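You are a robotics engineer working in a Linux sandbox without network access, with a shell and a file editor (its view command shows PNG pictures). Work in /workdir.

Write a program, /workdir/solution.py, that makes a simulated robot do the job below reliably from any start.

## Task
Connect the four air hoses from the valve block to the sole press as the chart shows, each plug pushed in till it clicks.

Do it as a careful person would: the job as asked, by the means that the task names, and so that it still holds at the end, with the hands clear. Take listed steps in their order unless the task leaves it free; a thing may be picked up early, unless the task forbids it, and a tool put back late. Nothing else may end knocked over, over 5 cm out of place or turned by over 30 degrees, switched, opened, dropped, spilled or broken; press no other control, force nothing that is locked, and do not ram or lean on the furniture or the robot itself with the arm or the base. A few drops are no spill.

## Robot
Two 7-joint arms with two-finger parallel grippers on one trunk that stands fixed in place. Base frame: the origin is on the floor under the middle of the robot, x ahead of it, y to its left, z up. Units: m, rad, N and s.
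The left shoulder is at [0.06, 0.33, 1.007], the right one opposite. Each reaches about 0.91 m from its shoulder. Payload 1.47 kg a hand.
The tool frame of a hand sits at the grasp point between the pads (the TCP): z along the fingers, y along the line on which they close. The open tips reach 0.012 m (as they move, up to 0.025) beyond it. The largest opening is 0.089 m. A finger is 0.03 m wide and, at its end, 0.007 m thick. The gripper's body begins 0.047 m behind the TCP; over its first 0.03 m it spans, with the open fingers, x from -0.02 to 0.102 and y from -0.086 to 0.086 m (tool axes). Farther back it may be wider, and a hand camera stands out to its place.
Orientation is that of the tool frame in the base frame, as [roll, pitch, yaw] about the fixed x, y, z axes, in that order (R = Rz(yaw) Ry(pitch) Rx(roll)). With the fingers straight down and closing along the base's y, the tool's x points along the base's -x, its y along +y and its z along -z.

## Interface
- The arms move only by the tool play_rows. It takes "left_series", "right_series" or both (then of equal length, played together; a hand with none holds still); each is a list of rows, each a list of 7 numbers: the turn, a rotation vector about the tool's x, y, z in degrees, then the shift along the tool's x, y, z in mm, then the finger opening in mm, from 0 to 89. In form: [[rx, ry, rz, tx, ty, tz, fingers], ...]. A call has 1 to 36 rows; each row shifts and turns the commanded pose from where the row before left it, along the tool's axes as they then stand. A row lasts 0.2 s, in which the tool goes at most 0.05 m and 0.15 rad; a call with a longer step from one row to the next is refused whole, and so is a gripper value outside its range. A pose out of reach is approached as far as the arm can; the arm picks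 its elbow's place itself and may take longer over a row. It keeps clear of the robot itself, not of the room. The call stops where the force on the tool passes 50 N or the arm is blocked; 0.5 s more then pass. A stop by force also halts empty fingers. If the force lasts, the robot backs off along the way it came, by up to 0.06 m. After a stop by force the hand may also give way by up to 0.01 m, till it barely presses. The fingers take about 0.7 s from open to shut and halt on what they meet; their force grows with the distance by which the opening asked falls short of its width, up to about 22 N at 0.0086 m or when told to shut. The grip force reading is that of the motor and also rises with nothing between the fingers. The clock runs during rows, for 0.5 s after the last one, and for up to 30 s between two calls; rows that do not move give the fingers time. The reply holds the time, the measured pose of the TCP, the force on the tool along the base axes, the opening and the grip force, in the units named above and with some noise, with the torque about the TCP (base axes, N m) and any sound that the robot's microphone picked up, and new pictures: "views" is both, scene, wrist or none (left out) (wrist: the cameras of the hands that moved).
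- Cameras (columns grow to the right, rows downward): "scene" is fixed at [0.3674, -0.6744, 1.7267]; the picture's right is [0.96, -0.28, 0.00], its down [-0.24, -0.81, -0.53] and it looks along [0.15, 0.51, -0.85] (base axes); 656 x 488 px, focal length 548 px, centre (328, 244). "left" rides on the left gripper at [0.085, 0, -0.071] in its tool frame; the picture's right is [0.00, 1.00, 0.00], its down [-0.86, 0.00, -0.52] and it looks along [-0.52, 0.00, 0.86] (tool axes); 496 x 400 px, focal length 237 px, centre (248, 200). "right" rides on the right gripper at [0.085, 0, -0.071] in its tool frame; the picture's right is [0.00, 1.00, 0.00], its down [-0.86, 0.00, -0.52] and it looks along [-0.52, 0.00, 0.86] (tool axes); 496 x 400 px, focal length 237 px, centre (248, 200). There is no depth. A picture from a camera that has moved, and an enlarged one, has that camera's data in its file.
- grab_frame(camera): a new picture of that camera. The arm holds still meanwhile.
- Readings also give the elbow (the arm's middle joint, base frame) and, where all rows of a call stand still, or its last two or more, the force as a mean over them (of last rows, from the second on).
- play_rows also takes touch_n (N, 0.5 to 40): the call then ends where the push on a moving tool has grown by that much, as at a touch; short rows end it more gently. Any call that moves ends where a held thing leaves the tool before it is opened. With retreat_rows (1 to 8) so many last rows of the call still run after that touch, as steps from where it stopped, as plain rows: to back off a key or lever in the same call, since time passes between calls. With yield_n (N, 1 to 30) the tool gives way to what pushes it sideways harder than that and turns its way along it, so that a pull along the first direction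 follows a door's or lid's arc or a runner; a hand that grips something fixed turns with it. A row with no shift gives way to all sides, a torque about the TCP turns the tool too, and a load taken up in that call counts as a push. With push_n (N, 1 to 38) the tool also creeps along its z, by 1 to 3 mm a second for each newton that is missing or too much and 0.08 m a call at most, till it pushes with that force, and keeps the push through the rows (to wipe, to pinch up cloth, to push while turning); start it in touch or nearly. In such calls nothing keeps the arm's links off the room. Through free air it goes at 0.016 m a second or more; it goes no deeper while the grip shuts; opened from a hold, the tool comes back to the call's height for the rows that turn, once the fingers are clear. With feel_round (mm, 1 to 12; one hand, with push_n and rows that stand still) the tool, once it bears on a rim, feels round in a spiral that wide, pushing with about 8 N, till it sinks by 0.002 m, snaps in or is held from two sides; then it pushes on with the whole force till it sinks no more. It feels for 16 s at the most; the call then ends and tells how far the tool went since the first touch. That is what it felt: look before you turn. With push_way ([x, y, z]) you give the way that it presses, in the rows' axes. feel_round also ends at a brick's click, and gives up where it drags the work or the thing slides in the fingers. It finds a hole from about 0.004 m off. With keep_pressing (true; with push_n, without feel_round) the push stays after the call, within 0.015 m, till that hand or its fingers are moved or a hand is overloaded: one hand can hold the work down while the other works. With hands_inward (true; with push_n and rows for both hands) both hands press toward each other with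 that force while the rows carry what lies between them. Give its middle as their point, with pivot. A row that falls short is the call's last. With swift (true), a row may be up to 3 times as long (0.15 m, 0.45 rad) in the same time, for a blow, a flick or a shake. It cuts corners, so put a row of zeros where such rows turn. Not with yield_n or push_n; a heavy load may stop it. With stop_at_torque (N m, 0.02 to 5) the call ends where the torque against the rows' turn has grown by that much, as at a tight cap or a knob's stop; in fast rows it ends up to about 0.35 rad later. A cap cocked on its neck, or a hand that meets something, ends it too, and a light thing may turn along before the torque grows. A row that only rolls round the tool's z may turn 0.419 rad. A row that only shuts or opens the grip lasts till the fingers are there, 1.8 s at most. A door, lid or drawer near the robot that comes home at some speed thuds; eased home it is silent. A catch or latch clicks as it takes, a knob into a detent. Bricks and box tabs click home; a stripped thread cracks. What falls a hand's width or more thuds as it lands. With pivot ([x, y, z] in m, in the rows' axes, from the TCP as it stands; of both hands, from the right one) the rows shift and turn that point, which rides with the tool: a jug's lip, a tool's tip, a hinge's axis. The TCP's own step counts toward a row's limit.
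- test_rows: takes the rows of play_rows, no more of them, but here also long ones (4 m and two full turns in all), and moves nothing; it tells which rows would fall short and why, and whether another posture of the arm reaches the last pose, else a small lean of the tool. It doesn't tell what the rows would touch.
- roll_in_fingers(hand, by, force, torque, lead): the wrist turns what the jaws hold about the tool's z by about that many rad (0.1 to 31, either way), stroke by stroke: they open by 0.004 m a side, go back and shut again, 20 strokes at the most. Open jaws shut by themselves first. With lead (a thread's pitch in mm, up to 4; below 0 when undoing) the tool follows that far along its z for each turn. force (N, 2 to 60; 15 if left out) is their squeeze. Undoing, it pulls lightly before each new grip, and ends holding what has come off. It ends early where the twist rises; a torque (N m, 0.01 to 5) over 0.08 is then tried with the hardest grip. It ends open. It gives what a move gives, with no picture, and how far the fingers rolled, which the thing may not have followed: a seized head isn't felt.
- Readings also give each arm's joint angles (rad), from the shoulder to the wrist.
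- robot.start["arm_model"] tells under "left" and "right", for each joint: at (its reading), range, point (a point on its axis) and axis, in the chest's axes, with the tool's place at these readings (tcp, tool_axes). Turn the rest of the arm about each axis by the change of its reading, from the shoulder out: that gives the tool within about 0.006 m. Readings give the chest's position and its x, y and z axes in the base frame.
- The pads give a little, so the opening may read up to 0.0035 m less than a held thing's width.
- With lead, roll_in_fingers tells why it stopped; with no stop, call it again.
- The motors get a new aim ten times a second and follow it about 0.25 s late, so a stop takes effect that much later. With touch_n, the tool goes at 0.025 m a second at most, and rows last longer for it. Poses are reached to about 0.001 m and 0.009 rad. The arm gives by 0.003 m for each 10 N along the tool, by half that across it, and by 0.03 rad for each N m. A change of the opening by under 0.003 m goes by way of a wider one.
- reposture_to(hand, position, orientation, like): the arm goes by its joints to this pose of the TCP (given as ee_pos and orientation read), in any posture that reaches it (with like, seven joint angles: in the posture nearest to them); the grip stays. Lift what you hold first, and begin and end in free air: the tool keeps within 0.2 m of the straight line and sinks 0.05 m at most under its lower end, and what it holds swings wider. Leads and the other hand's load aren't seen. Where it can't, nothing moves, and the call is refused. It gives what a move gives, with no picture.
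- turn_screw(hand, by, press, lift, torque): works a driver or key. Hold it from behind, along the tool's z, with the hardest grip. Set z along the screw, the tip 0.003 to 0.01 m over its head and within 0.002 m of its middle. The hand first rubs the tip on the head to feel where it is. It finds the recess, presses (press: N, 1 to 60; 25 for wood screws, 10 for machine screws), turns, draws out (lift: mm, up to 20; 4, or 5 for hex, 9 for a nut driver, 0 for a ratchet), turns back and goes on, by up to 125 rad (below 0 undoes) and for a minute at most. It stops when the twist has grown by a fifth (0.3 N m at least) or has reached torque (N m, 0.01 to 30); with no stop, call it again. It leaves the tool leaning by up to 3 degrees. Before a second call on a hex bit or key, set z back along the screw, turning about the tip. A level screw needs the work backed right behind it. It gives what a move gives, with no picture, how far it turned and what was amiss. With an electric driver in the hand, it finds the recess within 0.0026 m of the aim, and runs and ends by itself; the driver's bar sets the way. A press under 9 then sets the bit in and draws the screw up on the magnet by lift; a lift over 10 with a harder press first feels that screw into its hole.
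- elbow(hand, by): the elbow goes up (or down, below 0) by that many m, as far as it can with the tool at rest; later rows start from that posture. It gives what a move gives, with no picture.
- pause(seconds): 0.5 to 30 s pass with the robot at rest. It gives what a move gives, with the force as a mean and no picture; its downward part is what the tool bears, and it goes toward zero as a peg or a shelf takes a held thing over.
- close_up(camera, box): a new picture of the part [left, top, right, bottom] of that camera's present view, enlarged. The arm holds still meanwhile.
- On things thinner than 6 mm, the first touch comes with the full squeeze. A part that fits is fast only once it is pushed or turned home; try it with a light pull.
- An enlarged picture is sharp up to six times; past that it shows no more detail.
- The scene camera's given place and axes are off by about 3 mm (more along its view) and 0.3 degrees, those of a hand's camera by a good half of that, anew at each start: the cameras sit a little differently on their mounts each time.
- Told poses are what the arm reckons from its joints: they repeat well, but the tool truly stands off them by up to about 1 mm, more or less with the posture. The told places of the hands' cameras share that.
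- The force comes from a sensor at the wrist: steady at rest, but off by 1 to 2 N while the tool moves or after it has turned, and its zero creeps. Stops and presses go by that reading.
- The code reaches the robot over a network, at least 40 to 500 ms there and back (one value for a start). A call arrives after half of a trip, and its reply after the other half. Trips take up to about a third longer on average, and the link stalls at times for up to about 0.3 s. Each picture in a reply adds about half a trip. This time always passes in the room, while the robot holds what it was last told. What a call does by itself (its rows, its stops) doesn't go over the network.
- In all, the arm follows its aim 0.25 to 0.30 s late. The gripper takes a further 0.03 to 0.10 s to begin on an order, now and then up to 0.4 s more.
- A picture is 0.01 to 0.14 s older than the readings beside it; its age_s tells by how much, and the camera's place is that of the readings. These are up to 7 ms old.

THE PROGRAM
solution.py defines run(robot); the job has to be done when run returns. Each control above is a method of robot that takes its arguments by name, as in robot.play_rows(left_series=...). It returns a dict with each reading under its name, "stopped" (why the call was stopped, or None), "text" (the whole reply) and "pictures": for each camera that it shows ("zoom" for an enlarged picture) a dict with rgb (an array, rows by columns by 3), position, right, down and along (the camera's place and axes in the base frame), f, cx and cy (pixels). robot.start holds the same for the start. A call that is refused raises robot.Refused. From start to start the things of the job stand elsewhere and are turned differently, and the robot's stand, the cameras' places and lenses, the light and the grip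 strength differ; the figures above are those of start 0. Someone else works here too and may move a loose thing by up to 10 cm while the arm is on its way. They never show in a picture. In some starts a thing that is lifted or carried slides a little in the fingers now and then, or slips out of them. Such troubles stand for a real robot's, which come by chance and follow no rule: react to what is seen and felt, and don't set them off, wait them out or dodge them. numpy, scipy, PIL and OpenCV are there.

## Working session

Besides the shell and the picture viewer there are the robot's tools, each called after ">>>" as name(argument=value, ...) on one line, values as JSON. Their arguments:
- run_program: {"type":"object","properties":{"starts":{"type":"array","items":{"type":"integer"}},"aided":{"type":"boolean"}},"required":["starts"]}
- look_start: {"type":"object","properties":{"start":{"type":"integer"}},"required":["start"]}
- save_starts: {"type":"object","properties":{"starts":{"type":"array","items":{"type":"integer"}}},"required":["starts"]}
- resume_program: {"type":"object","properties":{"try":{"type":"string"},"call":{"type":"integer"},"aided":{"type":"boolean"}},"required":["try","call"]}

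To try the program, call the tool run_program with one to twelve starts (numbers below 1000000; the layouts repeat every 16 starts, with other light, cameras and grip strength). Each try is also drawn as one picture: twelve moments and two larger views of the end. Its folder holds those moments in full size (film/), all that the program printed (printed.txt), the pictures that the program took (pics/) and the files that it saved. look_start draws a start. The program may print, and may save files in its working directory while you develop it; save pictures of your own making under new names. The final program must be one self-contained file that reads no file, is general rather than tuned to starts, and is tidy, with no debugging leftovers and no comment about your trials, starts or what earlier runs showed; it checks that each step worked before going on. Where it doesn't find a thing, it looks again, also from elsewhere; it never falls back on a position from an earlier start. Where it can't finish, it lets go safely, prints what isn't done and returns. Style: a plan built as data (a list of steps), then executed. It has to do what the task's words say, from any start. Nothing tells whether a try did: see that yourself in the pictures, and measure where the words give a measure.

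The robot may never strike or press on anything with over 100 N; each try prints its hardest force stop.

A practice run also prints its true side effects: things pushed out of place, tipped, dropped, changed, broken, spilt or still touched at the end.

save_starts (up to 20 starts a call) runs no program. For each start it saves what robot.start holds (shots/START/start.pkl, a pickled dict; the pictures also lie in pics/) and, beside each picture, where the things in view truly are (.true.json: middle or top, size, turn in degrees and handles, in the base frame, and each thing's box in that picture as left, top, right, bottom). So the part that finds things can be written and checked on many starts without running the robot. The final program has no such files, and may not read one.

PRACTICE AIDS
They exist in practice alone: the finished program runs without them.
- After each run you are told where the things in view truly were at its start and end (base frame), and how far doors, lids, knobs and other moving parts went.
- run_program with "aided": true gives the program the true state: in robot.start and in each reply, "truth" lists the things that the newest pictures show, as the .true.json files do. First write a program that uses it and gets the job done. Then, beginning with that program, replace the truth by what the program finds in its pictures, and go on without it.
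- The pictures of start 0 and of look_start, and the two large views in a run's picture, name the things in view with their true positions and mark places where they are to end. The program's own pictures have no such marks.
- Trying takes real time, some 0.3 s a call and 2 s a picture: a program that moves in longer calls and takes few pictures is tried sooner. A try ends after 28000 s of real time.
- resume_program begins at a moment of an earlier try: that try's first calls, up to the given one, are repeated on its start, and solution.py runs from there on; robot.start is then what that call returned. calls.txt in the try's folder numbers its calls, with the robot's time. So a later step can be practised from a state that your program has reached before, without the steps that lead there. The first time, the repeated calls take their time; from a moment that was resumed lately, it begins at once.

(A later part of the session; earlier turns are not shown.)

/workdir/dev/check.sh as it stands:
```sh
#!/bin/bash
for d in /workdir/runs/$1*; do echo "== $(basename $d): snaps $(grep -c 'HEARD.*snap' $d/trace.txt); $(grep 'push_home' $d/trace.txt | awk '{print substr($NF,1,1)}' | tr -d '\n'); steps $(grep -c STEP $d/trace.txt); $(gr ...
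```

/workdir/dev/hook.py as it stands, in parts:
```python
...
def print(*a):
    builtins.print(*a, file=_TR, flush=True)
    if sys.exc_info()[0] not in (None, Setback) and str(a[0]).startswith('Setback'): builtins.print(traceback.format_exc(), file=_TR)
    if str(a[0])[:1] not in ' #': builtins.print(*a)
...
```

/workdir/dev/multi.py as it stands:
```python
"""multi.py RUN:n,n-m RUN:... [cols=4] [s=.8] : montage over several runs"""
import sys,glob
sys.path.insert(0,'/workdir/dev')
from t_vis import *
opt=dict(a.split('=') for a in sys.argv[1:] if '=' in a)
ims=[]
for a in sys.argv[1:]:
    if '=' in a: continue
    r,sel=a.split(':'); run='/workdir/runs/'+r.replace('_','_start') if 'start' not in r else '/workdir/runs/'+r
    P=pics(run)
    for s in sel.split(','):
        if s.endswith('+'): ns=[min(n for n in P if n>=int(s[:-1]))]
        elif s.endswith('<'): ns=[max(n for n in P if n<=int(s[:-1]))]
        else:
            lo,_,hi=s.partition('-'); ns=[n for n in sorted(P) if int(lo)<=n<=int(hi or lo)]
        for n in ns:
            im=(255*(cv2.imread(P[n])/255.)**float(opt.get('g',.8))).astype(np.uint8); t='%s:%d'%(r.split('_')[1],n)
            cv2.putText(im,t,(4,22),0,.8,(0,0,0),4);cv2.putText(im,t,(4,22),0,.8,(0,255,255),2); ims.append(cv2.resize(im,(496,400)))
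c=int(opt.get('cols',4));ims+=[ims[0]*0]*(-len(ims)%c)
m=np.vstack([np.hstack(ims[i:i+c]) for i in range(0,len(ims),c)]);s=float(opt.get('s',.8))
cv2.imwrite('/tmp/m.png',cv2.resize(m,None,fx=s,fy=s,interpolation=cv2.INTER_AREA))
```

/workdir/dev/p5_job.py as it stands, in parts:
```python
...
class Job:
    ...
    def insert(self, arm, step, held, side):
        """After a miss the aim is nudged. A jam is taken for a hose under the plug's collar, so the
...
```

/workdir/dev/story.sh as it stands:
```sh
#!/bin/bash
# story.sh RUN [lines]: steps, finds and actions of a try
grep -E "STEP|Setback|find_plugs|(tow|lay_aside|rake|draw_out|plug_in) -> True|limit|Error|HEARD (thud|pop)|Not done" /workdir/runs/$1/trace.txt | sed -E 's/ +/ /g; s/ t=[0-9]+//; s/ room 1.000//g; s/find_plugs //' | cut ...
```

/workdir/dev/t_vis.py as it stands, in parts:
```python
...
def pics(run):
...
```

>>> run_program(starts=[154,94,92,82,83,77,95,81,170,110,68,70])

```text
start 154: the program ran to its end; ended at 1097 s after 570 calls; force stops 0; side effects: none; picture: runs/051_start154/film.png
truly, at the start (base frame, m): green air hose middle [0.511, -0.036, 0.744]; green hose plug middle [0.488, 0.231, 0.747], turned 97.0 degrees; green hose plug middle [0.553, -0.3, 0.747], turned 27.0 degrees; red air hose middle [0.584, 0.066, 0.743]; red hose plug middle [0.601, 0.263, 0.747], turned -148.0 degrees; red hose plug middle [0.569, -0.131, 0.747], turned -125.0 degrees; blue air hose middle [0.531, -0.255, 0.745]; blue hose plug middle [0.47, 0.036, 0.747], turned 178.0 degrees; blue hose plug middle [0.586, -0.546, 0.747], turned 37.0 degrees; yellow air hose middle [0.53, -0.254, 0.749]; yellow hose plug middle [0.526, -0.048, 0.747], turned 179.0 degrees;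 yellow hose plug middle [0.557, -0.46, 0.747], turned 7.0 degrees
truly, at the end (base frame, m): green air hose middle [0.703, -0.026, 0.856]; green hose plug middle [0.654, 0.189, 0.811], turned 67.0 degrees; green hose plug middle [0.799, -0.24, 0.826], turned 21.0 degrees; red air hose middle [0.664, 0.027, 0.862]; red hose plug middle [0.654, 0.14, 0.811], turned -68.0 degrees; red hose plug middle [0.71, -0.067, 0.826], turned -100.0 degrees; blue air hose middle [0.672, -0.146, 0.853]; blue hose plug middle [0.655, 0.09, 0.81], turned -128.0 degrees; blue hose plug middle [0.714, -0.383, 0.826], turned -10.0 degrees; yellow air hose middle [0.678, -0.111, 0.854]; yellow hose plug middle [0.655, 0.038, 0.811], turned 158.0 degrees; yellow hose plug middle [0.62, -0.24, 0.826], turned -5.0 degrees
Setback: the right fingers shut on nothing.
Setback: the green plug sits badly in the fingers.
Setback: the green plug sits badly in the fingers.
All four hoses are connected.
calls 570 clock 1096.8 real 1296

start 94: the program ran to its end; ended at 2298 s after 1245 calls; force stops 0; side effects: none; picture: runs/051_start94/film.png
truly, at the start (base frame, m): green air hose middle [0.471, 0.012, 0.743]; green hose plug middle [0.473, 0.277, 0.747], turned 91.0 degrees; green hose plug middle [0.402, -0.237, 0.747], turned -29.0 degrees; red air hose middle [0.516, 0.066, 0.743]; red hose plug middle [0.526, 0.262, 0.747], turned -129.0 degrees; red hose plug middle [0.497, -0.131, 0.748], turned -103.0 degrees; blue air hose middle [0.504, -0.192, 0.744]; blue hose plug middle [0.491, 0.103, 0.748], turned -93.0 degrees; blue hose plug middle [0.528, -0.489, 0.747], turned -171.0 degrees; yellow air hose middle [0.5, -0.185, 0.745]; yellow hose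 plug middle [0.523, 0.019, 0.747], turned -4.0 degrees; yellow hose plug middle [0.498, -0.39, 0.747], turned -143.0 degrees
truly, at the end (base frame, m): green air hose middle [0.643, -0.036, 0.854]; green hose plug middle [0.604, 0.189, 0.812], turned -63.0 degrees; green hose plug middle [0.749, -0.239, 0.829], turned -148.0 degrees; red air hose middle [0.645, 0.032, 0.832]; red hose plug middle [0.604, 0.14, 0.81], turned 61.0 degrees; red hose plug middle [0.66, -0.067, 0.826], turned -58.0 degrees; blue air hose middle [0.588, -0.155, 0.831]; blue hose plug middle [0.605, 0.09, 0.811], turned -28.0 degrees; blue hose plug middle [0.663, -0.382, 0.829], turned -128.0 degrees; yellow air hose middle [0.61, -0.107, 0.852]; yellow hose plug middle [0.57, -0.24, 0.826], turned -152.0 degrees; yellow hose plug middle [0.605, 0.04, 0.811], turned 6.0 degrees
Setback: the fingers have no good hold of the red plug.
Setback: the red plug slipped out of the fingers.
Setback: the left fingers shut on nothing.
Setback: the red plug slipped out of the fingers.
Setback: the fingers have no good hold of the red plug.
Setback: the red plug sits badly in the fingers.
Setback: there is no room for the hand at the red plug.
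All four hoses are connected.
calls 1231 clock 2297.5 real 2675

start 92: the program ran to its end; ended at 733 s after 414 calls; force stops 0; side effects: none; picture: runs/051_start92/film.png
truly, at the start (base frame, m): green air hose middle [0.441, 0.008, 0.744]; green hose plug middle [0.469, 0.272, 0.747], turned -41.0 degrees; green hose plug middle [0.358, -0.242, 0.747], turned -92.0 degrees; red air hose middle [0.546, 0.305, 0.743]; red hose plug middle [0.578, 0.5, 0.747], turned -152.0 degrees; red hose plug middle [0.515, 0.109, 0.747], turned -130.0 degrees; blue air hose middle [0.424, -0.047, 0.743]; blue hose plug middle [0.438, 0.249, 0.747], turned 178.0 degrees; blue hose plug middle [0.412, -0.341, 0.747], turned 161.0 degrees; yellow air hose middle [0.476, -0.119, 0.743]; yellow hose plug middle [0.474, 0.089, 0.747], turned -136.0 degrees; yellow hose plug middle [0.476, -0.326, 0.747], turned -150.0 degrees
truly, at the end (base frame, m): green air hose middle [0.654, 0.119, 0.872]; green hose plug middle [0.604, 0.34, 0.81], turned -99.0 degrees; green hose plug middle [0.75, -0.09, 0.826], turned -41.0 degrees; red air hose middle [0.612, 0.189, 0.855]; red hose plug middle [0.604, 0.29, 0.81], turned -41.0 degrees; red hose plug middle [0.66, 0.083, 0.826], turned -87.0 degrees; blue air hose middle [0.6, -0.007, 0.866]; blue hose plug middle [0.604, 0.239, 0.811], turned 9.0 degrees; blue hose plug middle [0.663, -0.233, 0.828], turned -137.0 degrees; yellow air hose middle [0.616, 0.047, 0.881]; yellow hose plug middle [0.604, 0.19, 0.81], turned -59.0 degrees; yellow hose plug middle [0.57, -0.09, 0.826], turned -119.0 degrees
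All four hoses are connected.
calls 411 clock 733.0 real 851

start 82: the program ran to its end; ended at 1190 s after 606 calls; force stops 0; side effects: none; picture: runs/051_start82/film.png
truly, at the start (base frame, m): green air hose middle [0.374, 0.172, 0.744]; green hose plug middle [0.416, 0.435, 0.747], turned -150.0 degrees; green hose plug middle [0.33, -0.09, 0.747], turned 24.0 degrees; red air hose middle [0.466, 0.222, 0.743]; red hose plug middle [0.464, 0.42, 0.747], turned -142.0 degrees; red hose plug middle [0.469, 0.024, 0.747], turned -120.0 degrees; blue air hose middle [0.379, -0.054, 0.743]; blue hose plug middle [0.407, 0.24, 0.748], turned -105.0 degrees; blue hose plug middle [0.37, -0.351, 0.747], turned -170.0 degrees; yellow air hose middle [0.414, -0.219, 0.743]; yellow hose plug middle [0.403, -0.011, 0.747], turned -134.0 degrees; yellow hose plug middle [0.423, -0.426, 0.747], turned -147.0 degrees
truly, at the end (base frame, m): green air hose middle [0.609, 0.12, 0.858]; green hose plug middle [0.554, 0.339, 0.81], turned -41.0 degrees; green hose plug middle [0.7, -0.09, 0.826], turned -164.0 degrees; red air hose middle [0.541, 0.176, 0.871]; red hose plug middle [0.554, 0.29, 0.81], turned -55.0 degrees; red hose plug middle [0.61, 0.083, 0.826], turned -129.0 degrees; blue air hose middle [0.544, -0.009, 0.823]; blue hose plug middle [0.555, 0.239, 0.811], turned -52.0 degrees; blue hose plug middle [0.614, -0.232, 0.827], turned -138.0 degrees; yellow air hose middle [0.507, 0.03, 0.823]; yellow hose plug middle [0.554, 0.189, 0.811], turned -21.0 degrees; yellow hose plug middle [0.52, -0.09, 0.826], turned -81.0 degrees
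Setback: something is in the way of the left hand.
Setback: something is in the way of the left hand.
Setback: the left fingers shut on nothing.
Setback: the left fingers shut on nothing.
Setback: something lies over the green plug.
All four hoses are connected.
calls 600 clock 1190.3 real 1256

start 83: the program ran to its end; ended at 1446 s after 675 calls; force stops 0; side effects: none; picture: runs/051_start83/film.png
truly, at the start (base frame, m): green air hose middle [0.5, 0.262, 0.747]; green hose plug middle [0.458, 0.513, 0.747], turned 1.0 degrees; green hose plug middle [0.411, 0.11, 0.747], turned 83.0 degrees; red air hose middle [0.567, 0.292, 0.743]; red hose plug middle [0.566, 0.49, 0.747], turned -147.0 degrees; red hose plug middle [0.567, 0.094, 0.747], turned -146.0 degrees; blue air hose middle [0.479, 0.117, 0.743]; blue hose plug middle [0.509, 0.412, 0.748], turned -102.0 degrees; blue hose plug middle [0.455, -0.18, 0.747], turned 175.0 degrees; yellow air hose middle [0.574, 0.025, 0.743]; yellow hose plug middle [0.579, 0.233, 0.747], turned -148.0 degrees; yellow hose plug middle [0.569, -0.183, 0.747], turned -157.0 degrees
truly, at the end (base frame, m): green air hose middle [0.701, 0.169, 0.854]; green hose plug middle [0.654, 0.389, 0.81], turned 149.0 degrees; green hose plug middle [0.8, -0.039, 0.826], turned -68.0 degrees; red air hose middle [0.636, 0.222, 0.857]; red hose plug middle [0.653, 0.339, 0.811], turned -44.0 degrees; red hose plug middle [0.71, 0.133, 0.826], turned -129.0 degrees; blue air hose middle [0.671, 0.048, 0.828]; blue hose plug middle [0.654, 0.29, 0.81], turned -40.0 degrees; blue hose plug middle [0.714, -0.183, 0.826], turned -129.0 degrees; yellow air hose middle [0.621, 0.073, 0.835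]; yellow hose plug middle [0.654, 0.24, 0.81], turned -45.0 degrees; yellow hose plug middle [0.621, -0.04, 0.827], turned -2.0 degrees
Setback: the green hose is caught.
Setback: the yellow plug doesn't lie as it was seen.
All four hoses are connected.
calls 669 clock 1445.5 real 1689

start 77: the program ran to its end; ended at 1115 s after 529 calls; force stops 0; side effects: none; picture: runs/051_start77/film.png
truly, at the start (base frame, m): green air hose middle [0.49, 0.058, 0.744]; green hose plug middle [0.47, 0.323, 0.747], turned -27.0 degrees; green hose plug middle [0.508, -0.207, 0.747], turned 125.0 degrees; red air hose middle [0.485, 0.326, 0.743]; red hose plug middle [0.457, 0.522, 0.747], turned -135.0 degrees; red hose plug middle [0.514, 0.13, 0.747], turned -124.0 degrees; blue air hose middle [0.441, 0.085, 0.743]; blue hose plug middle [0.434, 0.383, 0.747], turned 174.0 degrees; blue hose plug middle [0.447, -0.213, 0.747], turned 175.0 degrees; yellow air hose middle [0.521, -0.153, 0.743]; yellow hose plug middle [0.46, 0.042, 0.747], turned -126.0 degrees; yellow hose plug middle [0.552, -0.358, 0.747], turned -146.0 degrees
truly, at the end (base frame, m): green air hose middle [0.663, 0.168, 0.859]; green hose plug middle [0.604, 0.39, 0.81], turned 113.0 degrees; green hose plug middle [0.75, -0.04, 0.826], turned 141.0 degrees; red air hose middle [0.615, 0.218, 0.838]; red hose plug middle [0.604, 0.34, 0.81], turned -40.0 degrees; red hose plug middle [0.66, 0.133, 0.826], turned -159.0 degrees; blue air hose middle [0.652, 0.049, 0.835]; blue hose plug middle [0.604, 0.29, 0.81], turned -41.0 degrees; blue hose plug middle [0.664, -0.183, 0.826], turned -157.0 degrees; yellow air hose middle [0.615, 0.097, 0.87]; yellow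 hose plug middle [0.604, 0.24, 0.811], turned -63.0 degrees; yellow hose plug middle [0.57, -0.04, 0.826], turned -99.0 degrees
Setback: the right hand can't bring the green plug to INNER.
All four hoses are connected.
calls 527 clock 1114.4 real 1129

start 95: the program ran to its end; ended at 801 s after 414 calls; force stops 0; side effects: none; picture: runs/051_start95/film.png
truly, at the start (base frame, m): green air hose middle [0.4, 0.018, 0.743]; green hose plug middle [0.404, 0.285, 0.747], turned -4.0 degrees; green hose plug middle [0.398, -0.25, 0.747], turned 1.0 degrees; red air hose middle [0.495, 0.069, 0.743]; red hose plug middle [0.491, 0.267, 0.747], turned 99.0 degrees; red hose plug middle [0.496, -0.129, 0.747], turned 172.0 degrees; blue air hose middle [0.483, -0.151, 0.747]; blue hose plug middle [0.436, 0.142, 0.747], turned 171.0 degrees; blue hose plug middle [0.513, -0.446, 0.747], turned 116.0 degrees; yellow air hose middle [0.477, -0.211, 0.748]; yellow hose plug middle [0.478, -0.007, 0.748], turned -82.0 degrees; yellow hose plug middle [0.461, -0.417, 0.747], turned -168.0 degrees
truly, at the end (base frame, m): green air hose middle [0.685, 0.028, 0.88]; green hose plug middle [0.604, 0.24, 0.81], turned -41.0 degrees; green hose plug middle [0.75, -0.19, 0.826], turned 169.0 degrees; red air hose middle [0.677, 0.088, 0.881]; red hose plug middle [0.604, 0.19, 0.81], turned -50.0 degrees; red hose plug middle [0.66, -0.017, 0.826], turned 162.0 degrees; blue air hose middle [0.598, -0.109, 0.842]; blue hose plug middle [0.604, 0.139, 0.811], turned -20.0 degrees; blue hose plug middle [0.664, -0.332, 0.826], turned -141.0 degrees; yellow air hose middle [0.572, -0.053, 0.836]; yellow hose plug middle [0.604, 0.09, 0.81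], turned -71.0 degrees; yellow hose plug middle [0.57, -0.19, 0.826], turned -130.0 degrees
All four hoses are connected.
calls 413 clock 801.0 real 813

start 81: the program ran to its end; ended at 625 s after 360 calls; force stops 0; side effects: none; picture: runs/051_start81/film.png
truly, at the start (base frame, m): green air hose middle [0.45, -0.089, 0.743]; green hose plug middle [0.449, 0.178, 0.747], turned -3.0 degrees; green hose plug middle [0.454, -0.357, 0.747], turned 2.0 degrees; red air hose middle [0.55, 0.031, 0.743]; red hose plug middle [0.551, 0.229, 0.747], turned -143.0 degrees; red hose plug middle [0.55, -0.167, 0.747], turned -121.0 degrees; blue air hose middle [0.471, -0.182, 0.743]; blue hose plug middle [0.488, 0.115, 0.747], turned 167.0 degrees; blue hose plug middle [0.454, -0.48, 0.747], turned 168.0 degrees; yellow air hose middle [0.511, -0.204, 0.743]; yellow hose plug middle [0.51, 0.003, 0.747], turned -137.0 degrees; yellow hose plug middle [0.511, -0.412, 0.747], turned -150.0 degrees
truly, at the end (base frame, m): green air hose middle [0.733, -0.02, 0.865]; green hose plug middle [0.654, 0.19, 0.81], turned 60.0 degrees; green hose plug middle [0.799, -0.239, 0.827], turned -159.0 degrees; red air hose middle [0.672, 0.026, 0.857]; red hose plug middle [0.654, 0.14, 0.81], turned -57.0 degrees; red hose plug middle [0.709, -0.068, 0.827], turned -150.0 degrees; blue air hose middle [0.645, -0.158, 0.837]; blue hose plug middle [0.654, 0.089, 0.811], turned 45.0 degrees; blue hose plug middle [0.714, -0.382, 0.827], turned -170.0 degrees; yellow air hose middle [0.675, -0.095, 0.868]; yellow hose plug middle [0.654, 0.04, 0.81], turned -31.0 degrees; yellow hose plug middle [0.62, -0.24, 0.826], turned -131.0 degrees
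All four hoses are connected.
calls 360 clock 625.0 real 702

start 170: the program ran to its end; ended at 880 s after 426 calls; force stops 0; side effects: none; picture: runs/051_start170/film.png
truly, at the start (base frame, m): green air hose middle [0.511, -0.036, 0.744]; green hose plug middle [0.488, 0.231, 0.747], turned 97.0 degrees; green hose plug middle [0.553, -0.3, 0.747], turned 27.0 degrees; red air hose middle [0.584, 0.066, 0.743]; red hose plug middle [0.601, 0.263, 0.747], turned -148.0 degrees; red hose plug middle [0.569, -0.131, 0.747], turned -125.0 degrees; blue air hose middle [0.531, -0.255, 0.745]; blue hose plug middle [0.47, 0.036, 0.747], turned 178.0 degrees; blue hose plug middle [0.586, -0.546, 0.747], turned 37.0 degrees; yellow air hose middle [0.53, -0.254, 0.749]; yellow hose plug middle [0.526, -0.048, 0.747], turned 179.0 degrees; yellow hose plug middle [0.557, -0.46, 0.747], turned 7.0 degrees
truly, at the end (base frame, m): green air hose middle [0.703, -0.026, 0.856]; green hose plug middle [0.654, 0.189, 0.81], turned 10.0 degrees; green hose plug middle [0.8, -0.24, 0.826], turned 170.0 degrees; red air hose middle [0.657, 0.021, 0.835]; red hose plug middle [0.654, 0.14, 0.81], turned -59.0 degrees; red hose plug middle [0.71, -0.067, 0.826], turned -101.0 degrees; blue air hose middle [0.675, -0.148, 0.861]; blue hose plug middle [0.655, 0.089, 0.811], turned -130.0 degrees; blue hose plug middle [0.713, -0.382, 0.828], turned -12.0 degrees; yellow air hose middle [0.675, -0.11, 0.854]; yellow hose plug middle [0.654, 0.039, 0.811], turned 160.0 degrees; yellow hose plug middle [0.62, -0.24, 0.826], turned -1.0 degrees
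All four hoses are connected.
calls 426 clock 879.7 real 945

start 110: the program ran to its end; ended at 767 s after 418 calls; force stops 0; side effects: none; picture: runs/051_start110/film.png
truly, at the start (base frame, m): green air hose middle [0.471, 0.012, 0.743]; green hose plug middle [0.473, 0.277, 0.747], turned 91.0 degrees; green hose plug middle [0.402, -0.238, 0.747], turned -29.0 degrees; red air hose middle [0.516, 0.065, 0.743]; red hose plug middle [0.526, 0.262, 0.747], turned -129.0 degrees; red hose plug middle [0.497, -0.131, 0.748], turned -103.0 degrees; blue air hose middle [0.504, -0.192, 0.744]; blue hose plug middle [0.491, 0.103, 0.748], turned -93.0 degrees; blue hose plug middle [0.528, -0.489, 0.747], turned -171.0 degrees; yellow air hose middle [0.5, -0.185, 0.745]; yellow hose plug middle [0.523, 0.018, 0.747], turned -4.0 degrees; yellow hose plug middle [0.498, -0.39, 0.747], turned -143.0 degrees
truly, at the end (base frame, m): green air hose middle [0.68, -0.025, 0.868]; green hose plug middle [0.604, 0.19, 0.81], turned -60.0 degrees; green hose plug middle [0.75, -0.24, 0.826], turned -160.0 degrees; red air hose middle [0.638, 0.042, 0.846]; red hose plug middle [0.604, 0.14, 0.81], turned -72.0 degrees; red hose plug middle [0.659, -0.067, 0.827], turned -164.0 degrees; blue air hose middle [0.595, -0.161, 0.834]; blue hose plug middle [0.604, 0.089, 0.811], turned -71.0 degrees; blue hose plug middle [0.663, -0.382, 0.827], turned -138.0 degrees; yellow air hose middle [0.574, -0.106, 0.827]; yellow hose plug middle [0.604, 0.039, 0.81], turned -32.0 degrees; yellow hose plug middle [0.57, -0.24, 0.826], turned -130.0 degrees
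All four hoses are connected.
calls 416 clock 767.3 real 814

start 68: the program ran to its end; ended at 926 s after 465 calls; force stops 0; side effects: none; picture: runs/051_start68/film.png
truly, at the start (base frame, m): green air hose middle [0.482, 0.152, 0.743]; green hose plug middle [0.453, 0.418, 0.747], turned -31.0 degrees; green hose plug middle [0.516, -0.112, 0.747], turned -11.0 degrees; red air hose middle [0.519, 0.236, 0.743]; red hose plug middle [0.519, 0.434, 0.747], turned -141.0 degrees; red hose plug middle [0.521, 0.038, 0.747], turned -119.0 degrees; blue air hose middle [0.446, 0.0, 0.743]; blue hose plug middle [0.448, 0.298, 0.747], turned 173.0 degrees; blue hose plug middle [0.444, -0.298, 0.747], turned 13.0 degrees; yellow air hose middle [0.489, -0.237, 0.747]; yellow hose plug middle [0.575, -0.051, 0.763], turned 155.0 degrees; yellow hose plug middle [0.44, -0.436, 0.747], turned -139.0 degrees
truly, at the end (base frame, m): green air hose middle [0.681, 0.078, 0.868]; green hose plug middle [0.604, 0.289, 0.81], turned -15.0 degrees; green hose plug middle [0.75, -0.14, 0.826], turned -151.0 degrees; red air hose middle [0.62, 0.12, 0.849]; red hose plug middle [0.604, 0.24, 0.81], turned -50.0 degrees; red hose plug middle [0.66, 0.032, 0.827], turned -150.0 degrees; blue air hose middle [0.65, -0.053, 0.844]; blue hose plug middle [0.604, 0.189, 0.811], turned -53.0 degrees; blue hose plug middle [0.664, -0.283, 0.826], turned -139.0 degrees; yellow air hose middle [0.625, -0.008, 0.849]; yellow hose plug middle [0.604, 0.14, 0.81], turned -51.0 degrees; yellow hose plug middle [0.57, -0.14, 0.826], turned -160.0 degrees
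All four hoses are connected.
calls 460 clock 925.6 real 906

start 70: the program ran to its end; ended at 622 s after 360 calls; force stops 0; side effects: none; picture: runs/051_start70/film.png
truly, at the start (base frame, m): green air hose middle [0.435, 0.008, 0.743]; green hose plug middle [0.444, 0.275, 0.747], turned -5.0 degrees; green hose plug middle [0.428, -0.26, 0.747], turned 0.0 degrees; red air hose middle [0.586, 0.244, 0.743]; red hose plug middle [0.604, 0.441, 0.747], turned -148.0 degrees; red hose plug middle [0.569, 0.047, 0.747], turned -126.0 degrees; blue air hose middle [0.484, -0.055, 0.743]; blue hose plug middle [0.498, 0.242, 0.747], turned 168.0 degrees; blue hose plug middle [0.47, -0.353, 0.747], turned 168.0 degrees; yellow air hose middle [0.54, -0.252, 0.743]; yellow hose plug middle [0.523, -0.045, 0.747], turned -132.0 degrees; yellow hose plug middle [0.555, -0.46, 0.747], turned -146.0 degrees
truly, at the end (base frame, m): green air hose middle [0.732, 0.079, 0.869]; green hose plug middle [0.654, 0.29, 0.81], turned 70.0 degrees; green hose plug middle [0.8, -0.14, 0.826], turned -160.0 degrees; red air hose middle [0.721, 0.14, 0.851]; red hose plug middle [0.654, 0.24, 0.81], turned -61.0 degrees; red hose plug middle [0.71, 0.033, 0.826], turned -150.0 degrees; blue air hose middle [0.645, -0.058, 0.842]; blue hose plug middle [0.654, 0.189, 0.81], turned -1.0 degrees; blue hose plug middle [0.714, -0.283, 0.826], turned -139.0 degrees; yellow air hose middle [0.674, 0.0, 0.881]; yellow hose plug middle [0.654, 0.14, 0.81], turned -80.0 degrees; yellow hose plug middle [0.62, -0.14, 0.826], turned -121.0 degrees
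All four hoses are connected.
calls 356 clock 622.1 real 688
```

```bash
cd /workdir; mkdir -p dev/v051; cp dev/p?_*.py dev/v051/; bash dev/check.sh 051; for s in 154 94 92 82 83 77 95 81 170 110 68 70; do echo "== $s"; grep -E "collar_gap|inspect|press_again" runs/051_start$s/trace.txt | awk '/collar_gap/{printf "%s %5.1f  ", substr($4,1,1), $6*1000; n++; if(n%4==0) print $1; next}{print}'; done
```

```text
== 051_start110: snaps 8; hhhhhhhh; steps 12; 
== 051_start154: snaps 8; hhhhhhhh; steps 18; 
== 051_start170: snaps 8; hhhhhhhh; steps 13; 
== 051_start68: snaps 8; hhhhhhhh; steps 12; 
== 051_start70: snaps 8; hhhhhhhh; steps 8; 
== 051_start77: snaps 8; hhhhhjhhh; steps 14; 
== 051_start81: snaps 8; hhhhhhhh; steps 8; 
== 051_start82: snaps 8; hhhhhhhh; steps 19; 
== 051_start83: snaps 9; hhhhhhhhh; steps 16;    #395 play_rows None HEARD pop [] 
== 051_start92: snaps 8; hhhhhhhh; steps 12; 
== 051_start94: snaps 10; hhhhhhhhjhh; steps 30;    #434 play_rows stopped in row 5 (left hand): the held thing left the tool; the commanded pose is now the measured one HEARD thud []    #463 play_rows None HEARD thud []    #510 play_rows None HEARD thud []    #779 play_rows None HEARD pop, pop [] 
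== 051_start95: snaps 8; hhhhhhhh; steps 11; 
== 154
g   0.8  r   0.9  b   1.1  y   2.4  #563
g   0.3  y  -0.1  r   0.1  b  -0.2  #569
  #569 t=1092 inspect -> None
== 94
g  -0.2  r  -0.0  b   0.5  y   3.1  #622
g  -0.0  r   0.0  b   0.4  y   3.6  #627
g  -0.8  r  -0.3  b   0.3  y   2.1  #632
g   0.3  r   0.6  b   0.9  y   4.0  #637
g  -0.4  y   1.1  b  -1.5    #642 t=1205 inspect -> None
  #657 t=1240 press_again [yellow, 4, OUTER] -> None
g   0.2  #786
r  -0.0  b   3.9  y   0.0  g  -0.7  #791
r  -0.6  b   3.4  y   0.0  g  -0.8  #796
r  -0.3  b   2.6  y   0.0  g   0.5  #801
r   0.1  b   3.2  y   0.0  g  -2.0  #806
y   0.0  b  -2.1  g   0.2  y   0.0  #810
b  -0.9  g  -1.0  y   0.0  b  -1.2  #814
  #814 t=1580 inspect -> None
g   1.3  r  -0.2  b   0.0  y   1.1  #1130
g   0.8  r  -0.3  b   8.0  y   1.2  #1135
g   0.2  r  -1.0  b   5.5  y  -0.1  #1140
g   1.5  r  -0.0  b   0.0  y   0.0  #1145
g  -0.5  y  -2.1  r  -2.0  b  -1.1  #1151
  #1151 t=2146 inspect -> None
  #1168 t=2183 press_again [blue, 3, TOE] -> None
g   1.0  r  -0.3  b   5.4  y   0.8  #1177
g   1.1  r   0.1  b   5.6  y   1.5  #1182
g   0.1  r  -1.4  b   5.0  y   0.3  #1187
g   1.5  r  -0.2  b   5.8  y   1.1  #1192
g  -0.2  y  -1.7  r  -1.5  b  -0.8  #1198
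  #1198 t=2227 inspect -> None
  #1215 t=2266 press_again [blue, 3, TOE] -> None
g   1.2  r  -0.1  b   1.3  y   1.1  #1224
g  -0.4  y  -1.8  r  -1.7  b  -0.7  #1230
  #1230 t=2293 inspect -> None
== 92
g   0.1  r   0.3  b   1.1  y   0.9  #404
g   0.1  y  -0.1  r  -0.9  b   1.3  #410
  #410 t=728 inspect -> None
== 82
g   1.2  r   1.4  b   2.5  y   0.0  #534
g   0.5  r   0.2  b   1.5  y   1.2  #539
g  -0.1  y   3.9  r   0.0  b  -0.1  #545
g   0.1  y   4.0  r   0.1  b  -0.3  #550
g   0.8  y   4.6  r   0.1  b   0.4  #555
g   0.2  y   4.7  r   0.6  b  -0.4  #560
  #560 t=1104 inspect -> None
  #574 t=1141 press_again [yellow, OUTER, 4] -> None
g   1.0  r   0.9  b   2.3  y   0.0  #583
g   0.5  r  -0.0  b   1.6  y   1.1  #588
g  -0.4  y  -0.7  r   0.0  b  -0.2  #594
g   0.1  y  -0.2  r   0.1  b  -0.3  #599
  #599 t=1185 inspect -> None
== 83
g   1.6  r   1.0  b   1.5  y   4.2  #437
g   1.4  r   1.2  b   0.9  y   0.0  #442
g   1.1  r   0.8  b   1.0  y   3.8  #447
g   0.5  y   0.0  r   0.0  b   0.4  #453
g  -0.1  y   0.0  r   0.0  b  -0.4  #458
g   0.3  y   0.0  r   0.0  b  -0.2  #463
g   0.1  y   0.0  r   0.1  b   0.2  #468
  #468 t=988 inspect -> None
g   1.2  r   0.7  b   1.1  y   6.3  #578
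g   1.0  r   0.8  b   0.6  y   0.0  #583
g   0.9  r   0.7  b   0.0  y   6.2  #588
g   0.4  y   2.5  r   0.0  b   0.2  #594
g  -0.0  y   2.2  r   0.0  b  -0.2  #599
g   0.1  y   0.0  r   0.1  b  -0.0  #604
g   0.3  y   2.7  r  -0.1  b   0.1  #609
  #609 t=1298 inspect -> None
  #625 t=1342 press_again [yellow, 4, OUTER] -> None
  #643 t=1394 press_again [yellow, OUTER, 4] -> None
g   0.8  r   0.6  b   0.8  y   1.0  #652
g   0.4  y   2.1  r   0.0  b   0.3  #658
g   0.1  y   1.8  r   0.0  b  -0.1  #663
g   0.6  y   0.0  r   0.4  b   0.1  #668
  #668 t=1440 inspect -> None
== 77
g   1.4  r   1.7  b   2.0  y   1.9  #515
g   1.0  y   0.6  r   0.0  b   0.6  #521
g   0.8  y   0.4  r   0.4  b   0.6  #526
  #526 t=1108 inspect -> None
== 95
g   0.1  r   0.3  b   0.6  y   0.4  #406
g  -1.7  y  -0.9  r  -1.4  b  -1.8  #412
  #412 t=795 inspect -> None
== 81
g   0.5  r  -0.1  b   0.1  y  -0.3  #353
g   1.1  y   0.9  r   0.5  b   0.9  #359
  #359 t=620 inspect -> None
== 170
g   0.7  r   1.0  b   2.3  y   1.8  #419
g   0.1  y  -0.5  r  -0.1  b   0.8  #425
  #425 t=872 inspect -> None
== 110
g   1.3  r   0.8  b   1.4  y   0.8  #409
g  -0.6  y  -0.6  r  -1.1  b  -0.7  #415
  #415 t=763 inspect -> None
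== 68
g   1.0  r   1.1  b   1.3  y   1.2  #438
g  -0.6  y  -0.4  r   0.0  b  -0.6  #444
g  -0.6  y  -0.1  r   0.0  b  -0.3  #449
g  -0.6  y  -0.5  r   0.0  b  -0.4  #454
g  -0.9  y   0.0  r   0.0  b  -0.5  #459
  #459 t=919 inspect -> None
== 70
g   0.6  r   0.5  b   1.2  y   0.9  #349
g   0.8  y  -0.2  r   0.3  b  -0.0  #355
  #355 t=618 inspect -> None
```

```bash
cd /workdir; bash dev/story.sh 051_start94 200 | cut -c1-210
```

```text
 #22 yellow -> [P([0.5239 0.0217 0.7494] z=[0.105 0.995 0. ] room 0.010), P([ 0.4965 -0.3832 0.7494] z=[ 0.174 -0.985 0. ] room 0.022)]
#22 STEP ('yellow', 'OUTER', '4')
 #24 yellow -> [P([0.5233 0.0055 0.7494] z=[0.242 0.97 0. ] room 0.010), P([ 0.4965 -0.3832 0.7494] z=[ 0.105 -0.995 0. ] room 0.023)]
 #57 plug_in -> True
#61 STEP ('yellow', '4', 'OUTER')
 #62 yellow -> [P([0.5237 0.0042 0.7494] z=[0.174 0.985 0. ] room 0.011)]
#62 STEP ('yellow', '4', 'OUTER')
 #66 yellow -> [P([0.5226 0.012 0.7527] z=[0.016 1. 0.024] room 0.009)]
 #86 lay_aside -> True
#90 STEP ('yellow', '4', 'OUTER')
 #94 yellow -> [P([ 0.4259 -0.0154 0.7522] z=[-0.841 0.54 0.025])]
 #126 plug_in -> True
 #133 blue -> [P([0.4902 0.109 0.7494] z=[0.035 0.999 0. ] room 0.020), P([ 0.527 -0.4828 0.7494] z=[ 0.105 -0.995 0. ])]
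#133 STEP ('blue', 'TOE', '3')
 #135 blue -> [P([0.4904 0.0908 0.7494] z=[0.105 0.995 0. ] room 0.016), P([ 0.5269 -0.4829 0.7494] z=[ 0.105 -0.995 0. ])]
 #169 plug_in -> True
#173 STEP ('blue', '3', 'TOE')
 #174 blue -> [P([0.4938 0.0536 0.7494] z=[-0.105 0.995 0. ] room 0.010)]
#174 STEP ('blue', '3', 'TOE')
 #178 blue -> [P([0.4919 0.0612 0.7511] z=[-0.158 0.987 -0.013] room 0.009)]
 #195 lay_aside -> True
#199 STEP ('blue', '3', 'TOE')
 #203 blue -> [P([0.4245 0.0393 0.7506] z=[-0.279 0.96 0.022])]
 #237 plug_in -> True
 #245 red -> [P([0.5091 0.2621 0.7494] z=[-0.309 0.951 0. ]), P([ 0.5723 -0.0902 0.7782] z=[-0.22 -0.683 -0.696])]
#245 STEP ('red', '2', 'HEEL')
 #250 red -> [P([0.5128 0.2468 0.7494] z=[-0.375 0.927 0. ]), P([ 0.5722 -0.0902 0.7788] z=[-0.217 -0.681 -0.699])]
 #282 plug_in -> True
#286 STEP ('red', 'HEEL', '2')
 #290 red -> [P([ 0.5641 -0.1189 0.7724] z=[-0.28 -0.819 -0.501])]
Setback: the fingers have no good hold of the red plug.
#308 STEP ('red', 'HEEL', '2')
 #312 red -> [P([ 0.5358 -0.1235 0.7609] z=[-0.501 -0.735 -0.457])]
Setback: the red plug slipped out of the fingers.
#333 STEP ('red', 'HEEL', '2')
 #357 red -> []
Setback: the left fingers shut on nothing.
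#376 STEP ('red', 'HEEL', '2')
 #387 red -> [P([ 0.5402 -0.1253 0.7265] z=[-0.522 -0.77 -0.366])]
 #410 draw_out -> True
#414 STEP ('red', 'HEEL', '2')
 #418 red -> [P([ 0.5066 -0.0749 0.7556] z=[-0.906 0.015 -0.422])]
 #434 play_rows stopped in row 5 (left hand): the held thing left the tool; the commanded pose is now the measured one HEARD thud []
Setback: the red plug slipped out of the fingers.
#440 STEP ('red', 'HEEL', '2')
 #444 red -> [P([ 0.4817 -0.0904 0.7607] z=[-0.69 0.382 -0.615] room 0.009)]
 #461 lay_aside -> True
 #463 play_rows None HEARD thud []
#465 STEP ('red', 'HEEL', '2')
 #469 red -> [P([ 0.478 -0.0794 0.7576] z=[-0.742 -0.598 -0.304])]
Setback: the fingers have no good hold of the red plug.
#487 STEP ('red', 'HEEL', '2')
 #491 red -> [P([ 0.4737 -0.0842 0.7567] z=[-0.731 -0.619 -0.287])]
 #508 lay_aside -> True
 #510 play_rows None HEARD thud []
#512 STEP ('red', 'HEEL', '2')
 #516 red -> [P([ 0.4708 -0.0622 0.7562] z=[-0.824 -0.503 -0.262] room 0.014)]
 #533 lay_aside -> True
 #539 green -> [P([ 0.4079 -0.2264 0.7494] z=[-0.559 -0.829 0. ]), P([0.4733 0.2673 0.7494] z=[-0.105 0.995 0. ])]
#539 STEP ('green', '1', 'INNER')
 #541 green -> [P([ 0.408 -0.2262 0.7494] z=[-0.5 -0.866 0. ]), P([0.4731 0.2675 0.7494] z=[-0.035 0.999 0. ])]
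 #573 plug_in -> True
#577 STEP ('green', 'INNER', '1')
 #578 green -> [P([ 0.4201 -0.2023 0.7494] z=[-0.559 -0.829 0. ])]
 #611 plug_in -> True
#661 STEP ('red', 'HEEL', '2')
 #669 red -> [P([ 0.5348 -0.062 0.7606] z=[-0.605 -0.637 -0.478])]
Setback: the red plug sits badly in the fingers.
#690 STEP ('red', 'HEEL', '2')
 #714 red -> []
 #732 draw_out -> True
#736 STEP ('red', 'HEEL', '2')
 #740 red -> [P([ 0.5183 -0.0929 0.7503] z=[ 0.154 -0.988 0.024])]
Setback: there is no room for the hand at the red plug.
#746 STEP ('red', 'HEEL', '2')
 #750 red -> [P([ 0.5188 -0.0925 0.7495] z=[ 0.153 -0.988 0.015])]
 #763 lay_aside -> True
 #779 play_rows None HEARD pop, pop []
 #826 yellow -> [P([ 0.5431 -0.2848 0.8084] z=[ 0.916 -0.344 -0.206])]
#826 STEP ('yellow', '4', 'OUTER')
 #855 yellow -> [P([ 0.5433 -0.2846 0.8083] z=[ 0.917 -0.344 -0.204])]
 #879 lay_aside -> True
 #879 tow -> True
 #887 yellow -> [P([ 0.5729 -0.2653 0.8087] z=[ 0.481 0.833 -0.274]), P([ 0.444 -0.3362 0.7494] z=[ 0.105 -0.995 0. ])]
#887 STEP ('yellow', '4', 'OUTER')
 #893 yellow -> [P([ 0.5729 -0.2651 0.8087] z=[ 0.48 0.832 -0.279]), P([ 0.4441 -0.3379 0.7515] z=[ 0.297 -0.955 0.015])]
 #910 lay_aside -> True
 #910 tow -> True
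 #922 yellow -> [P([ 0.5762 -0.2689 0.8073] z=[ 0.136 0.974 -0.178]), P([ 0.4176 -0.5555 0.7494] z=[-0.105 -0.995 0. ])]
#922 STEP ('yellow', '4', 'OUTER')
 #930 yellow -> [P([ 0.5762 -0.2689 0.8071] z=[ 0.135 0.975 -0.178]), P([ 0.4169 -0.5573 0.7548] z=[-0.25 -0.869 0.427])]
 #947 lay_aside -> True
 #953 yellow -> [P([ 0.4387 -0.2071 0.7494] z=[-0.848 0.53 0. ]), P([ 0.3933 -0.5468 0.7494] z=[-0.766 -0.643 0. ])]
#953 STEP ('yellow', 'OUTER', '4')
 #961 yellow -> [P([ 0.4384 -0.2079 0.7517] z=[-0.928 0.372 -0.006]), P([ 0.3949 -0.5443 0.7588] z=[-0.745 -0.515 -0.424])]
 #993 plug_in -> True
#997 STEP ('yellow', '4', 'OUTER')
 #1001 yellow -> [P([ 0.3848 -0.1761 0.7513] z=[ 0.058 -0.998 0.011])]
 #1076 plug_in -> True
#1082 STEP ('red', 'HEEL', '2')
 #1086 red -> [P([ 0.5363 -0.0836 0.7628] z=[-0.443 -0.072 -0.894])]
 #1121 plug_in -> True
```

```bash
cd /workdir; awk '/^#286 /,/^#333 /' runs/051_start94/trace.txt | grep -v supports | cut -c1-220; awk '/^#414 /,/^#539 /' runs/051_start94/trace.txt | grep -v supports| cut -c1-220; python -c "
import sys; sys.path.insert(0,'dev')
from t_vis import *
print([n for n in pics('051_start94') if 285<n<540 or 660<n<790])"
```

```text
#286 t=502 STEP ('red', 'HEEL', '2')
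  #289 t=506 measure_plug red -> P([ 0.5641 -0.1189  0.7724] z=[-0.28  -0.819 -0.501] room 1.000)
  #290 t=509 find_plugs red -> [P([ 0.5641 -0.1189  0.7724] z=[-0.28  -0.819 -0.501] room 1.000)]
  #290 t=509 best_routes -> [R(right c3.6 l45 s260), R(left c5.9 l45 s190)]
  #293 t=515 measure_plug red -> P([ 0.5647 -0.12    0.7778] z=[-0.255 -0.805 -0.536] room 1.000)
  #295 t=517 measure_plug red -> P([ 0.564  -0.1234  0.7767] z=[-0.262 -0.778 -0.571] room 1.000)
   #302 grip right 0 [ 0.561  -0.1329  0.7955] w 0.0035 28.5 q [ 0.45  0.53 -0.03  1.82 -0.14  0.92  2.41]
Setback: the fingers have no good hold of the red plug.
   #303 grip right 0.024 [ 0.5609 -0.1329  0.7955] w 0.0237 0.1 q [ 0.45  0.53 -0.03  1.82 -0.14  0.92  2.41]
   #304 play_rows stopped in row 9 (right hand): the force on the tool changed by as much as was asked; the commanded pose now lies on the row's line, as far along as the tool got  []
#308 t=557 STEP ('red', 'HEEL', '2')
  #311 t=560 measure_plug red -> P([ 0.5358 -0.1235  0.7609] z=[-0.501 -0.735 -0.457] room 1.000)
  #312 t=563 find_plugs red -> [P([ 0.5358 -0.1235  0.7609] z=[-0.501 -0.735 -0.457] room 1.000)]
  #312 t=563 best_routes -> [R(right c3.1 l45 s260), R(left c3.7 l45 s210)]
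  #315 t=570 measure_plug red -> P([ 0.5372 -0.125   0.7609] z=[-0.467 -0.694 -0.549] room 1.000)
  #317 t=572 measure_plug red -> P([ 0.5369 -0.1253  0.76  ] z=[-0.454 -0.688 -0.567] room 1.000)
   #320 play_rows stopped in row 12 (right hand): the force on the tool changed by as much as was asked; the commanded pose now lies on the row's line, as far along as the tool got  []
   #321 play_rows stopped in row 3 (right hand): the force on the tool changed by as much as was asked; the commanded pose now lies on the row's line, as far along as the tool got  []
   #322 play_rows stopped in row 4 (right hand): the force on the tool changed by as much as was asked; the commanded pose now lies on the row's line, as far along as the tool got  []
   #324 grip right 0 [ 0.5297 -0.132   0.7855] w 0.0115 27.5 q [ 0.46  0.49 -0.03  1.91 -0.1   0.91  2.65]
  #325 t=582 measure_held -> P([-0.0141 -0.      0.0232] z=[0.704 0.    0.71 ])
   #327 play_rows stopped in row 1 (right hand): the force on the tool changed by as much as was asked; the commanded pose now lies on the row's line, as far along as the tool got  []
   #329 play_rows stopped in row 23 (right hand): the force on the tool changed by as much as was asked; the commanded pose now lies on the row's line, as far along as the tool got  []
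  #329 t=593 lay_down -> None
Setback: the red plug slipped out of the fingers.
   #330 grip right 0.024 [ 0.5339 -0.1318  0.7949] w 0.0243 0.0 q [ 0.47  0.48 -0.04  1.9  -0.09  0.92  2.65]
#333 t=611 STEP ('red', 'HEEL', '2')
#414 t=758 STEP ('red', 'HEEL', '2')
  #417 t=761 measure_plug red -> P([ 0.5066 -0.0749  0.7556] z=[-0.906  0.015 -0.422] room 1.000)
  #418 t=764 find_plugs red -> [P([ 0.5066 -0.0749  0.7556] z=[-0.906  0.015 -0.422] room 1.000)]
  #418 t=764 best_routes -> [R(left c3.0 l45 s210), R(right c3.4 l45 s200)]
  #421 t=769 measure_plug red -> P([ 0.5072 -0.0762  0.7575] z=[-0.873  0.02  -0.488] room 1.000)
  #423 t=771 measure_plug red -> P([ 0.507  -0.077   0.7577] z=[-0.872  0.016 -0.488] room 1.000)
   #430 grip left 0 [ 0.4993 -0.0768  0.7767] w 0.016 27.9 q [ 0.67  0.83  0.02  1.36  0.17  1.18 -2.56]
  #431 t=781 measure_held -> P([-0.0123  0.0002  0.0161] z=[0.7   0.001 0.714])
   #433 play_rows stopped in row 14 (left hand): the force on the tool changed by as much as was asked; the commanded pose now lies on the row's line, as far along as the tool got  []
   #434 play_rows stopped in row 5 (left hand): the held thing left the tool; the commanded pose is now the measured one HEARD thud []
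  #436 t=804 lay_down -> None
Setback: the red plug slipped out of the fingers.
   #437 grip left 0.024 [ 0.5    -0.0768  0.8478] w 0.024 0.0 q [ 0.76  0.55 -0.02  1.64  0.01  0.95 -2.42]
#440 t=818 STEP ('red', 'HEEL', '2')
  #443 t=820 measure_plug red -> P([ 0.4817 -0.0904  0.7607] z=[-0.69   0.382 -0.615] room 0.009)
  #444 t=824 find_plugs red -> [P([ 0.4817 -0.0904  0.7607] z=[-0.69   0.382 -0.615] room 0.009)]
  #444 t=824 plug_in -> False
  #444 t=824 tow -> False
  #447 t=824 rests -> [P([ 0.4395 -0.0484  0.7497] z=[-0.255 -0.967 -0.   ]), P([ 0.4495 -0.0484  0.7497] z=[-0.24  -0.971 -0.   ]), P([ 0.4196 -0.0284  0.7497] z=[-0.314 -0.949 -0.   ])]
  #447 t=824 removals -> [R(right c-1.1 l-88 s0), R(left c-1.1 l-88 s0), R(left c-0.8 l88 s0), R(right c-0.8 l88 s0)]
  #450 t=831 measure_plug red -> P([ 0.481  -0.0903  0.7612] z=[-0.615  0.347 -0.708] room 1.000)
  #452 t=833 measure_plug red -> P([ 0.4809 -0.0909  0.7613] z=[-0.625  0.355 -0.695] room 0.009)
   #457 play_rows stopped in row 15 (right hand): the force on the tool changed by as much as was asked; the commanded pose now lies on the row's line, as far along as the tool got  []
   #459 grip right 0 [ 0.4704 -0.0851  0.7736] w 0.0154 27.7 q [ 0.87  0.39 -0.09  2.29 -1.34  0.76  2.47]
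   #461 play_rows stopped in row 25 (right hand): the force on the tool changed by as much as was asked; the commanded pose now lies on the row's line, as far along as the tool got  []
  #461 t=858 lay_down -> None
  #461 t=858 lay_aside -> True
   #462 grip right 0.024 [ 0.4385 -0.0485  0.7665] w 0.024 0.2 q [ 0.5   0.34  0.13  2.26 -0.05  0.52 -0.65]
   #463 play_rows None HEARD thud []
#465 t=874 STEP ('red', 'HEEL', '2')
  #468 t=877 measure_plug red -> P([ 0.478  -0.0794  0.7576] z=[-0.742 -0.598 -0.304] room 1.000)
  #469 t=880 find_plugs red -> [P([ 0.478  -0.0794  0.7576] z=[-0.742 -0.598 -0.304] room 1.000)]
  #469 t=880 best_routes -> [R(left c2.8 l45 s210)]
  #472 t=886 measure_plug red -> P([ 0.479  -0.0805  0.7556] z=[-0.744 -0.601 -0.291] room 1.000)
  #474 t=888 measure_plug red -> P([ 0.4785 -0.0801  0.7542] z=[-0.737 -0.619 -0.272] room 1.000)
   #479 play_rows stopped in row 11 (left hand): the force on the tool changed by as much as was asked; the commanded pose now lies on the row's line, as far along as the tool got  []
   #480 play_rows stopped in row 7 (left hand): the force on the tool changed by as much as was asked; the commanded pose now lies on the row's line, as far along as the tool got  []
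   #481 play_rows stopped in row 6 (left hand): the force on the tool changed by as much as was asked; the commanded pose now lies on the row's line, as far along as the tool got  []
   #483 grip left 0 [ 0.4827 -0.0813  0.7891] w 0.0026 28.3 q [ 0.5   0.73  0.14  1.56  0.47  1.05 -2.12]
Setback: the fingers have no good hold of the red plug.
   #484 grip left 0.024 [ 0.4854 -0.0795  0.7901] w 0.0237 0.5 q [ 0.5   0.73  0.13  1.57  0.47  1.04 -2.12]
#487 t=918 STEP ('red', 'HEEL', '2')
  #490 t=921 measure_plug red -> P([ 0.4737 -0.0842  0.7567] z=[-0.731 -0.619 -0.287] room 1.000)
  #491 t=924 find_plugs red -> [P([ 0.4737 -0.0842  0.7567] z=[-0.731 -0.619 -0.287] room 1.000)]
  #491 t=924 tow -> False
  #494 t=924 rests -> [P([ 0.4395 -0.0484  0.7497] z=[-0.255 -0.967 -0.   ]), P([ 0.4396 -0.0284  0.7497] z=[-0.283 -0.959 -0.   ]), P([ 0.4196 -0.0284  0.7497] z=[-0.314 -0.949 -0.   ])]
  #494 t=924 removals -> [R(right c-1.1 l-88 s0), R(left c-1.1 l88 s0), R(left c-1.1 l-88 s0), R(left c-0.9 l70 s0)]
  #497 t=930 measure_plug red -> P([ 0.4738 -0.0854  0.7529] z=[-0.738 -0.621 -0.264] room 1.000)
  #499 t=932 measure_plug red -> P([ 0.4742 -0.086   0.754 ] z=[-0.73  -0.616 -0.295] room 0.009)
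   #506 grip right 0 [ 0.4691 -0.09    0.7711] w 0.0157 27.6 q [ 0.44  0.28  0.12  2.5   0.29  0.03 -0.44]
   #508 play_rows stopped in row 25 (right hand): the force on the tool changed by as much as was asked; the commanded pose now lies on the row's line, as far along as the tool got  []
  #508 t=955 lay_down -> None
  #508 t=955 lay_aside -> True
   #509 grip right 0.024 [ 0.4401 -0.0494  0.7667] w 0.0237 1.0 q [ 0.56  0.34  0.06  2.26  0.    0.51 -0.69]
   #510 play_rows None HEARD thud []
#512 t=972 STEP ('red', 'HEEL', '2')
  #515 t=975 measure_plug red -> P([ 0.4708 -0.0622  0.7562] z=[-0.824 -0.503 -0.262] room 0.014)
  #516 t=978 find_plugs red -> [P([ 0.4708 -0.0622  0.7562] z=[-0.824 -0.503 -0.262] room 0.014)]
  #516 t=978 plug_in -> False
  #516 t=978 tow -> False
  #519 t=978 rests -> [P([ 0.4396 -0.0284  0.7497] z=[-0.283 -0.959 -0.   ]), P([ 0.4496 -0.0084  0.7497] z=[-0.3   -0.954 -0.   ]), P([ 0.4296 -0.0284  0.7497] z=[-0.299 -0.954 -0.   ])]
  #519 t=978 removals -> [R(left c-1.1 l88 s0), R(right c-1.1 l-88 s0), R(left c-1.1 l-88 s0), R(left c-0.9 l70 s0)]
  #522 t=984 measure_plug red -> P([ 0.4715 -0.0641  0.755 ] z=[-0.826 -0.509 -0.242] room 0.013)
  #524 t=986 measure_plug red -> P([ 0.4717 -0.0641  0.7536] z=[-0.818 -0.505 -0.276] room 0.011)
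   #531 grip left 0 [ 0.4679 -0.0675  0.7713] w 0.016 27.6 q [ 0.88  0.58 -0.05  1.86 -0.35  0.69 -1.48]
   #533 play_rows stopped in row 25 (left hand): the force on the tool changed by as much as was asked; the commanded pose now lies on the row's line, as far along as the tool got  []
  #533 t=1009 lay_down -> None
  #533 t=1009 lay_aside -> True
   #534 grip left 0.024 [ 0.4411 -0.0275  0.7675] w 0.024 1.0 q [ 0.78  0.47 -0.04  2.05  0.09  0.61 -1.19]
  #539 t=1026 find_plugs green -> [P([ 0.4079 -0.2264  0.7494] z=[-0.559 -0.829  0.   ] room 1.000), P([0.4733 0.2673 0.7494] z=[-0.105  0.995  0.   ] room 1.000)]
#539 t=1026 STEP ('green', '1', 'INNER')
[287, 289, 293, 295, 309, 311, 315, 317, 325, 334, 335, 336, 337, 338, 339, 340, 342, 345, 348, 350, 353, 356, 359, 361, 363, 377, 378, 379, 380, 381, 382, 384, 386, 388, 389, 390, 391, 392, 393, 395, 397, 399, 415, 417, 421, 423, 431, 441, 443, 445, 446, 447, 450, 452, 466, 468, 472, 474, 488, 490, 492, 493, 494, 497, 499, 513, 515, 517, 518, 519, 522, 524, 538, 539, 662, 663, 664, 665, 666, 668, 672, 674, 682, 691, 692, 693, 694, 695, 696, 697, 699, 702, 705, 707, 710, 713, 716, 718, 720, 737, 739, 743, 747, 749, 753, 755, 783, 784, 785, 786, 788, 789]
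```

```bash
cd /workdir; python dev/multi.py 051_94:287,293,295,309,317,325,415,421,423,431,466,474,662,674,682,747 cols=4 s=.7
```

```text
(no output)
```

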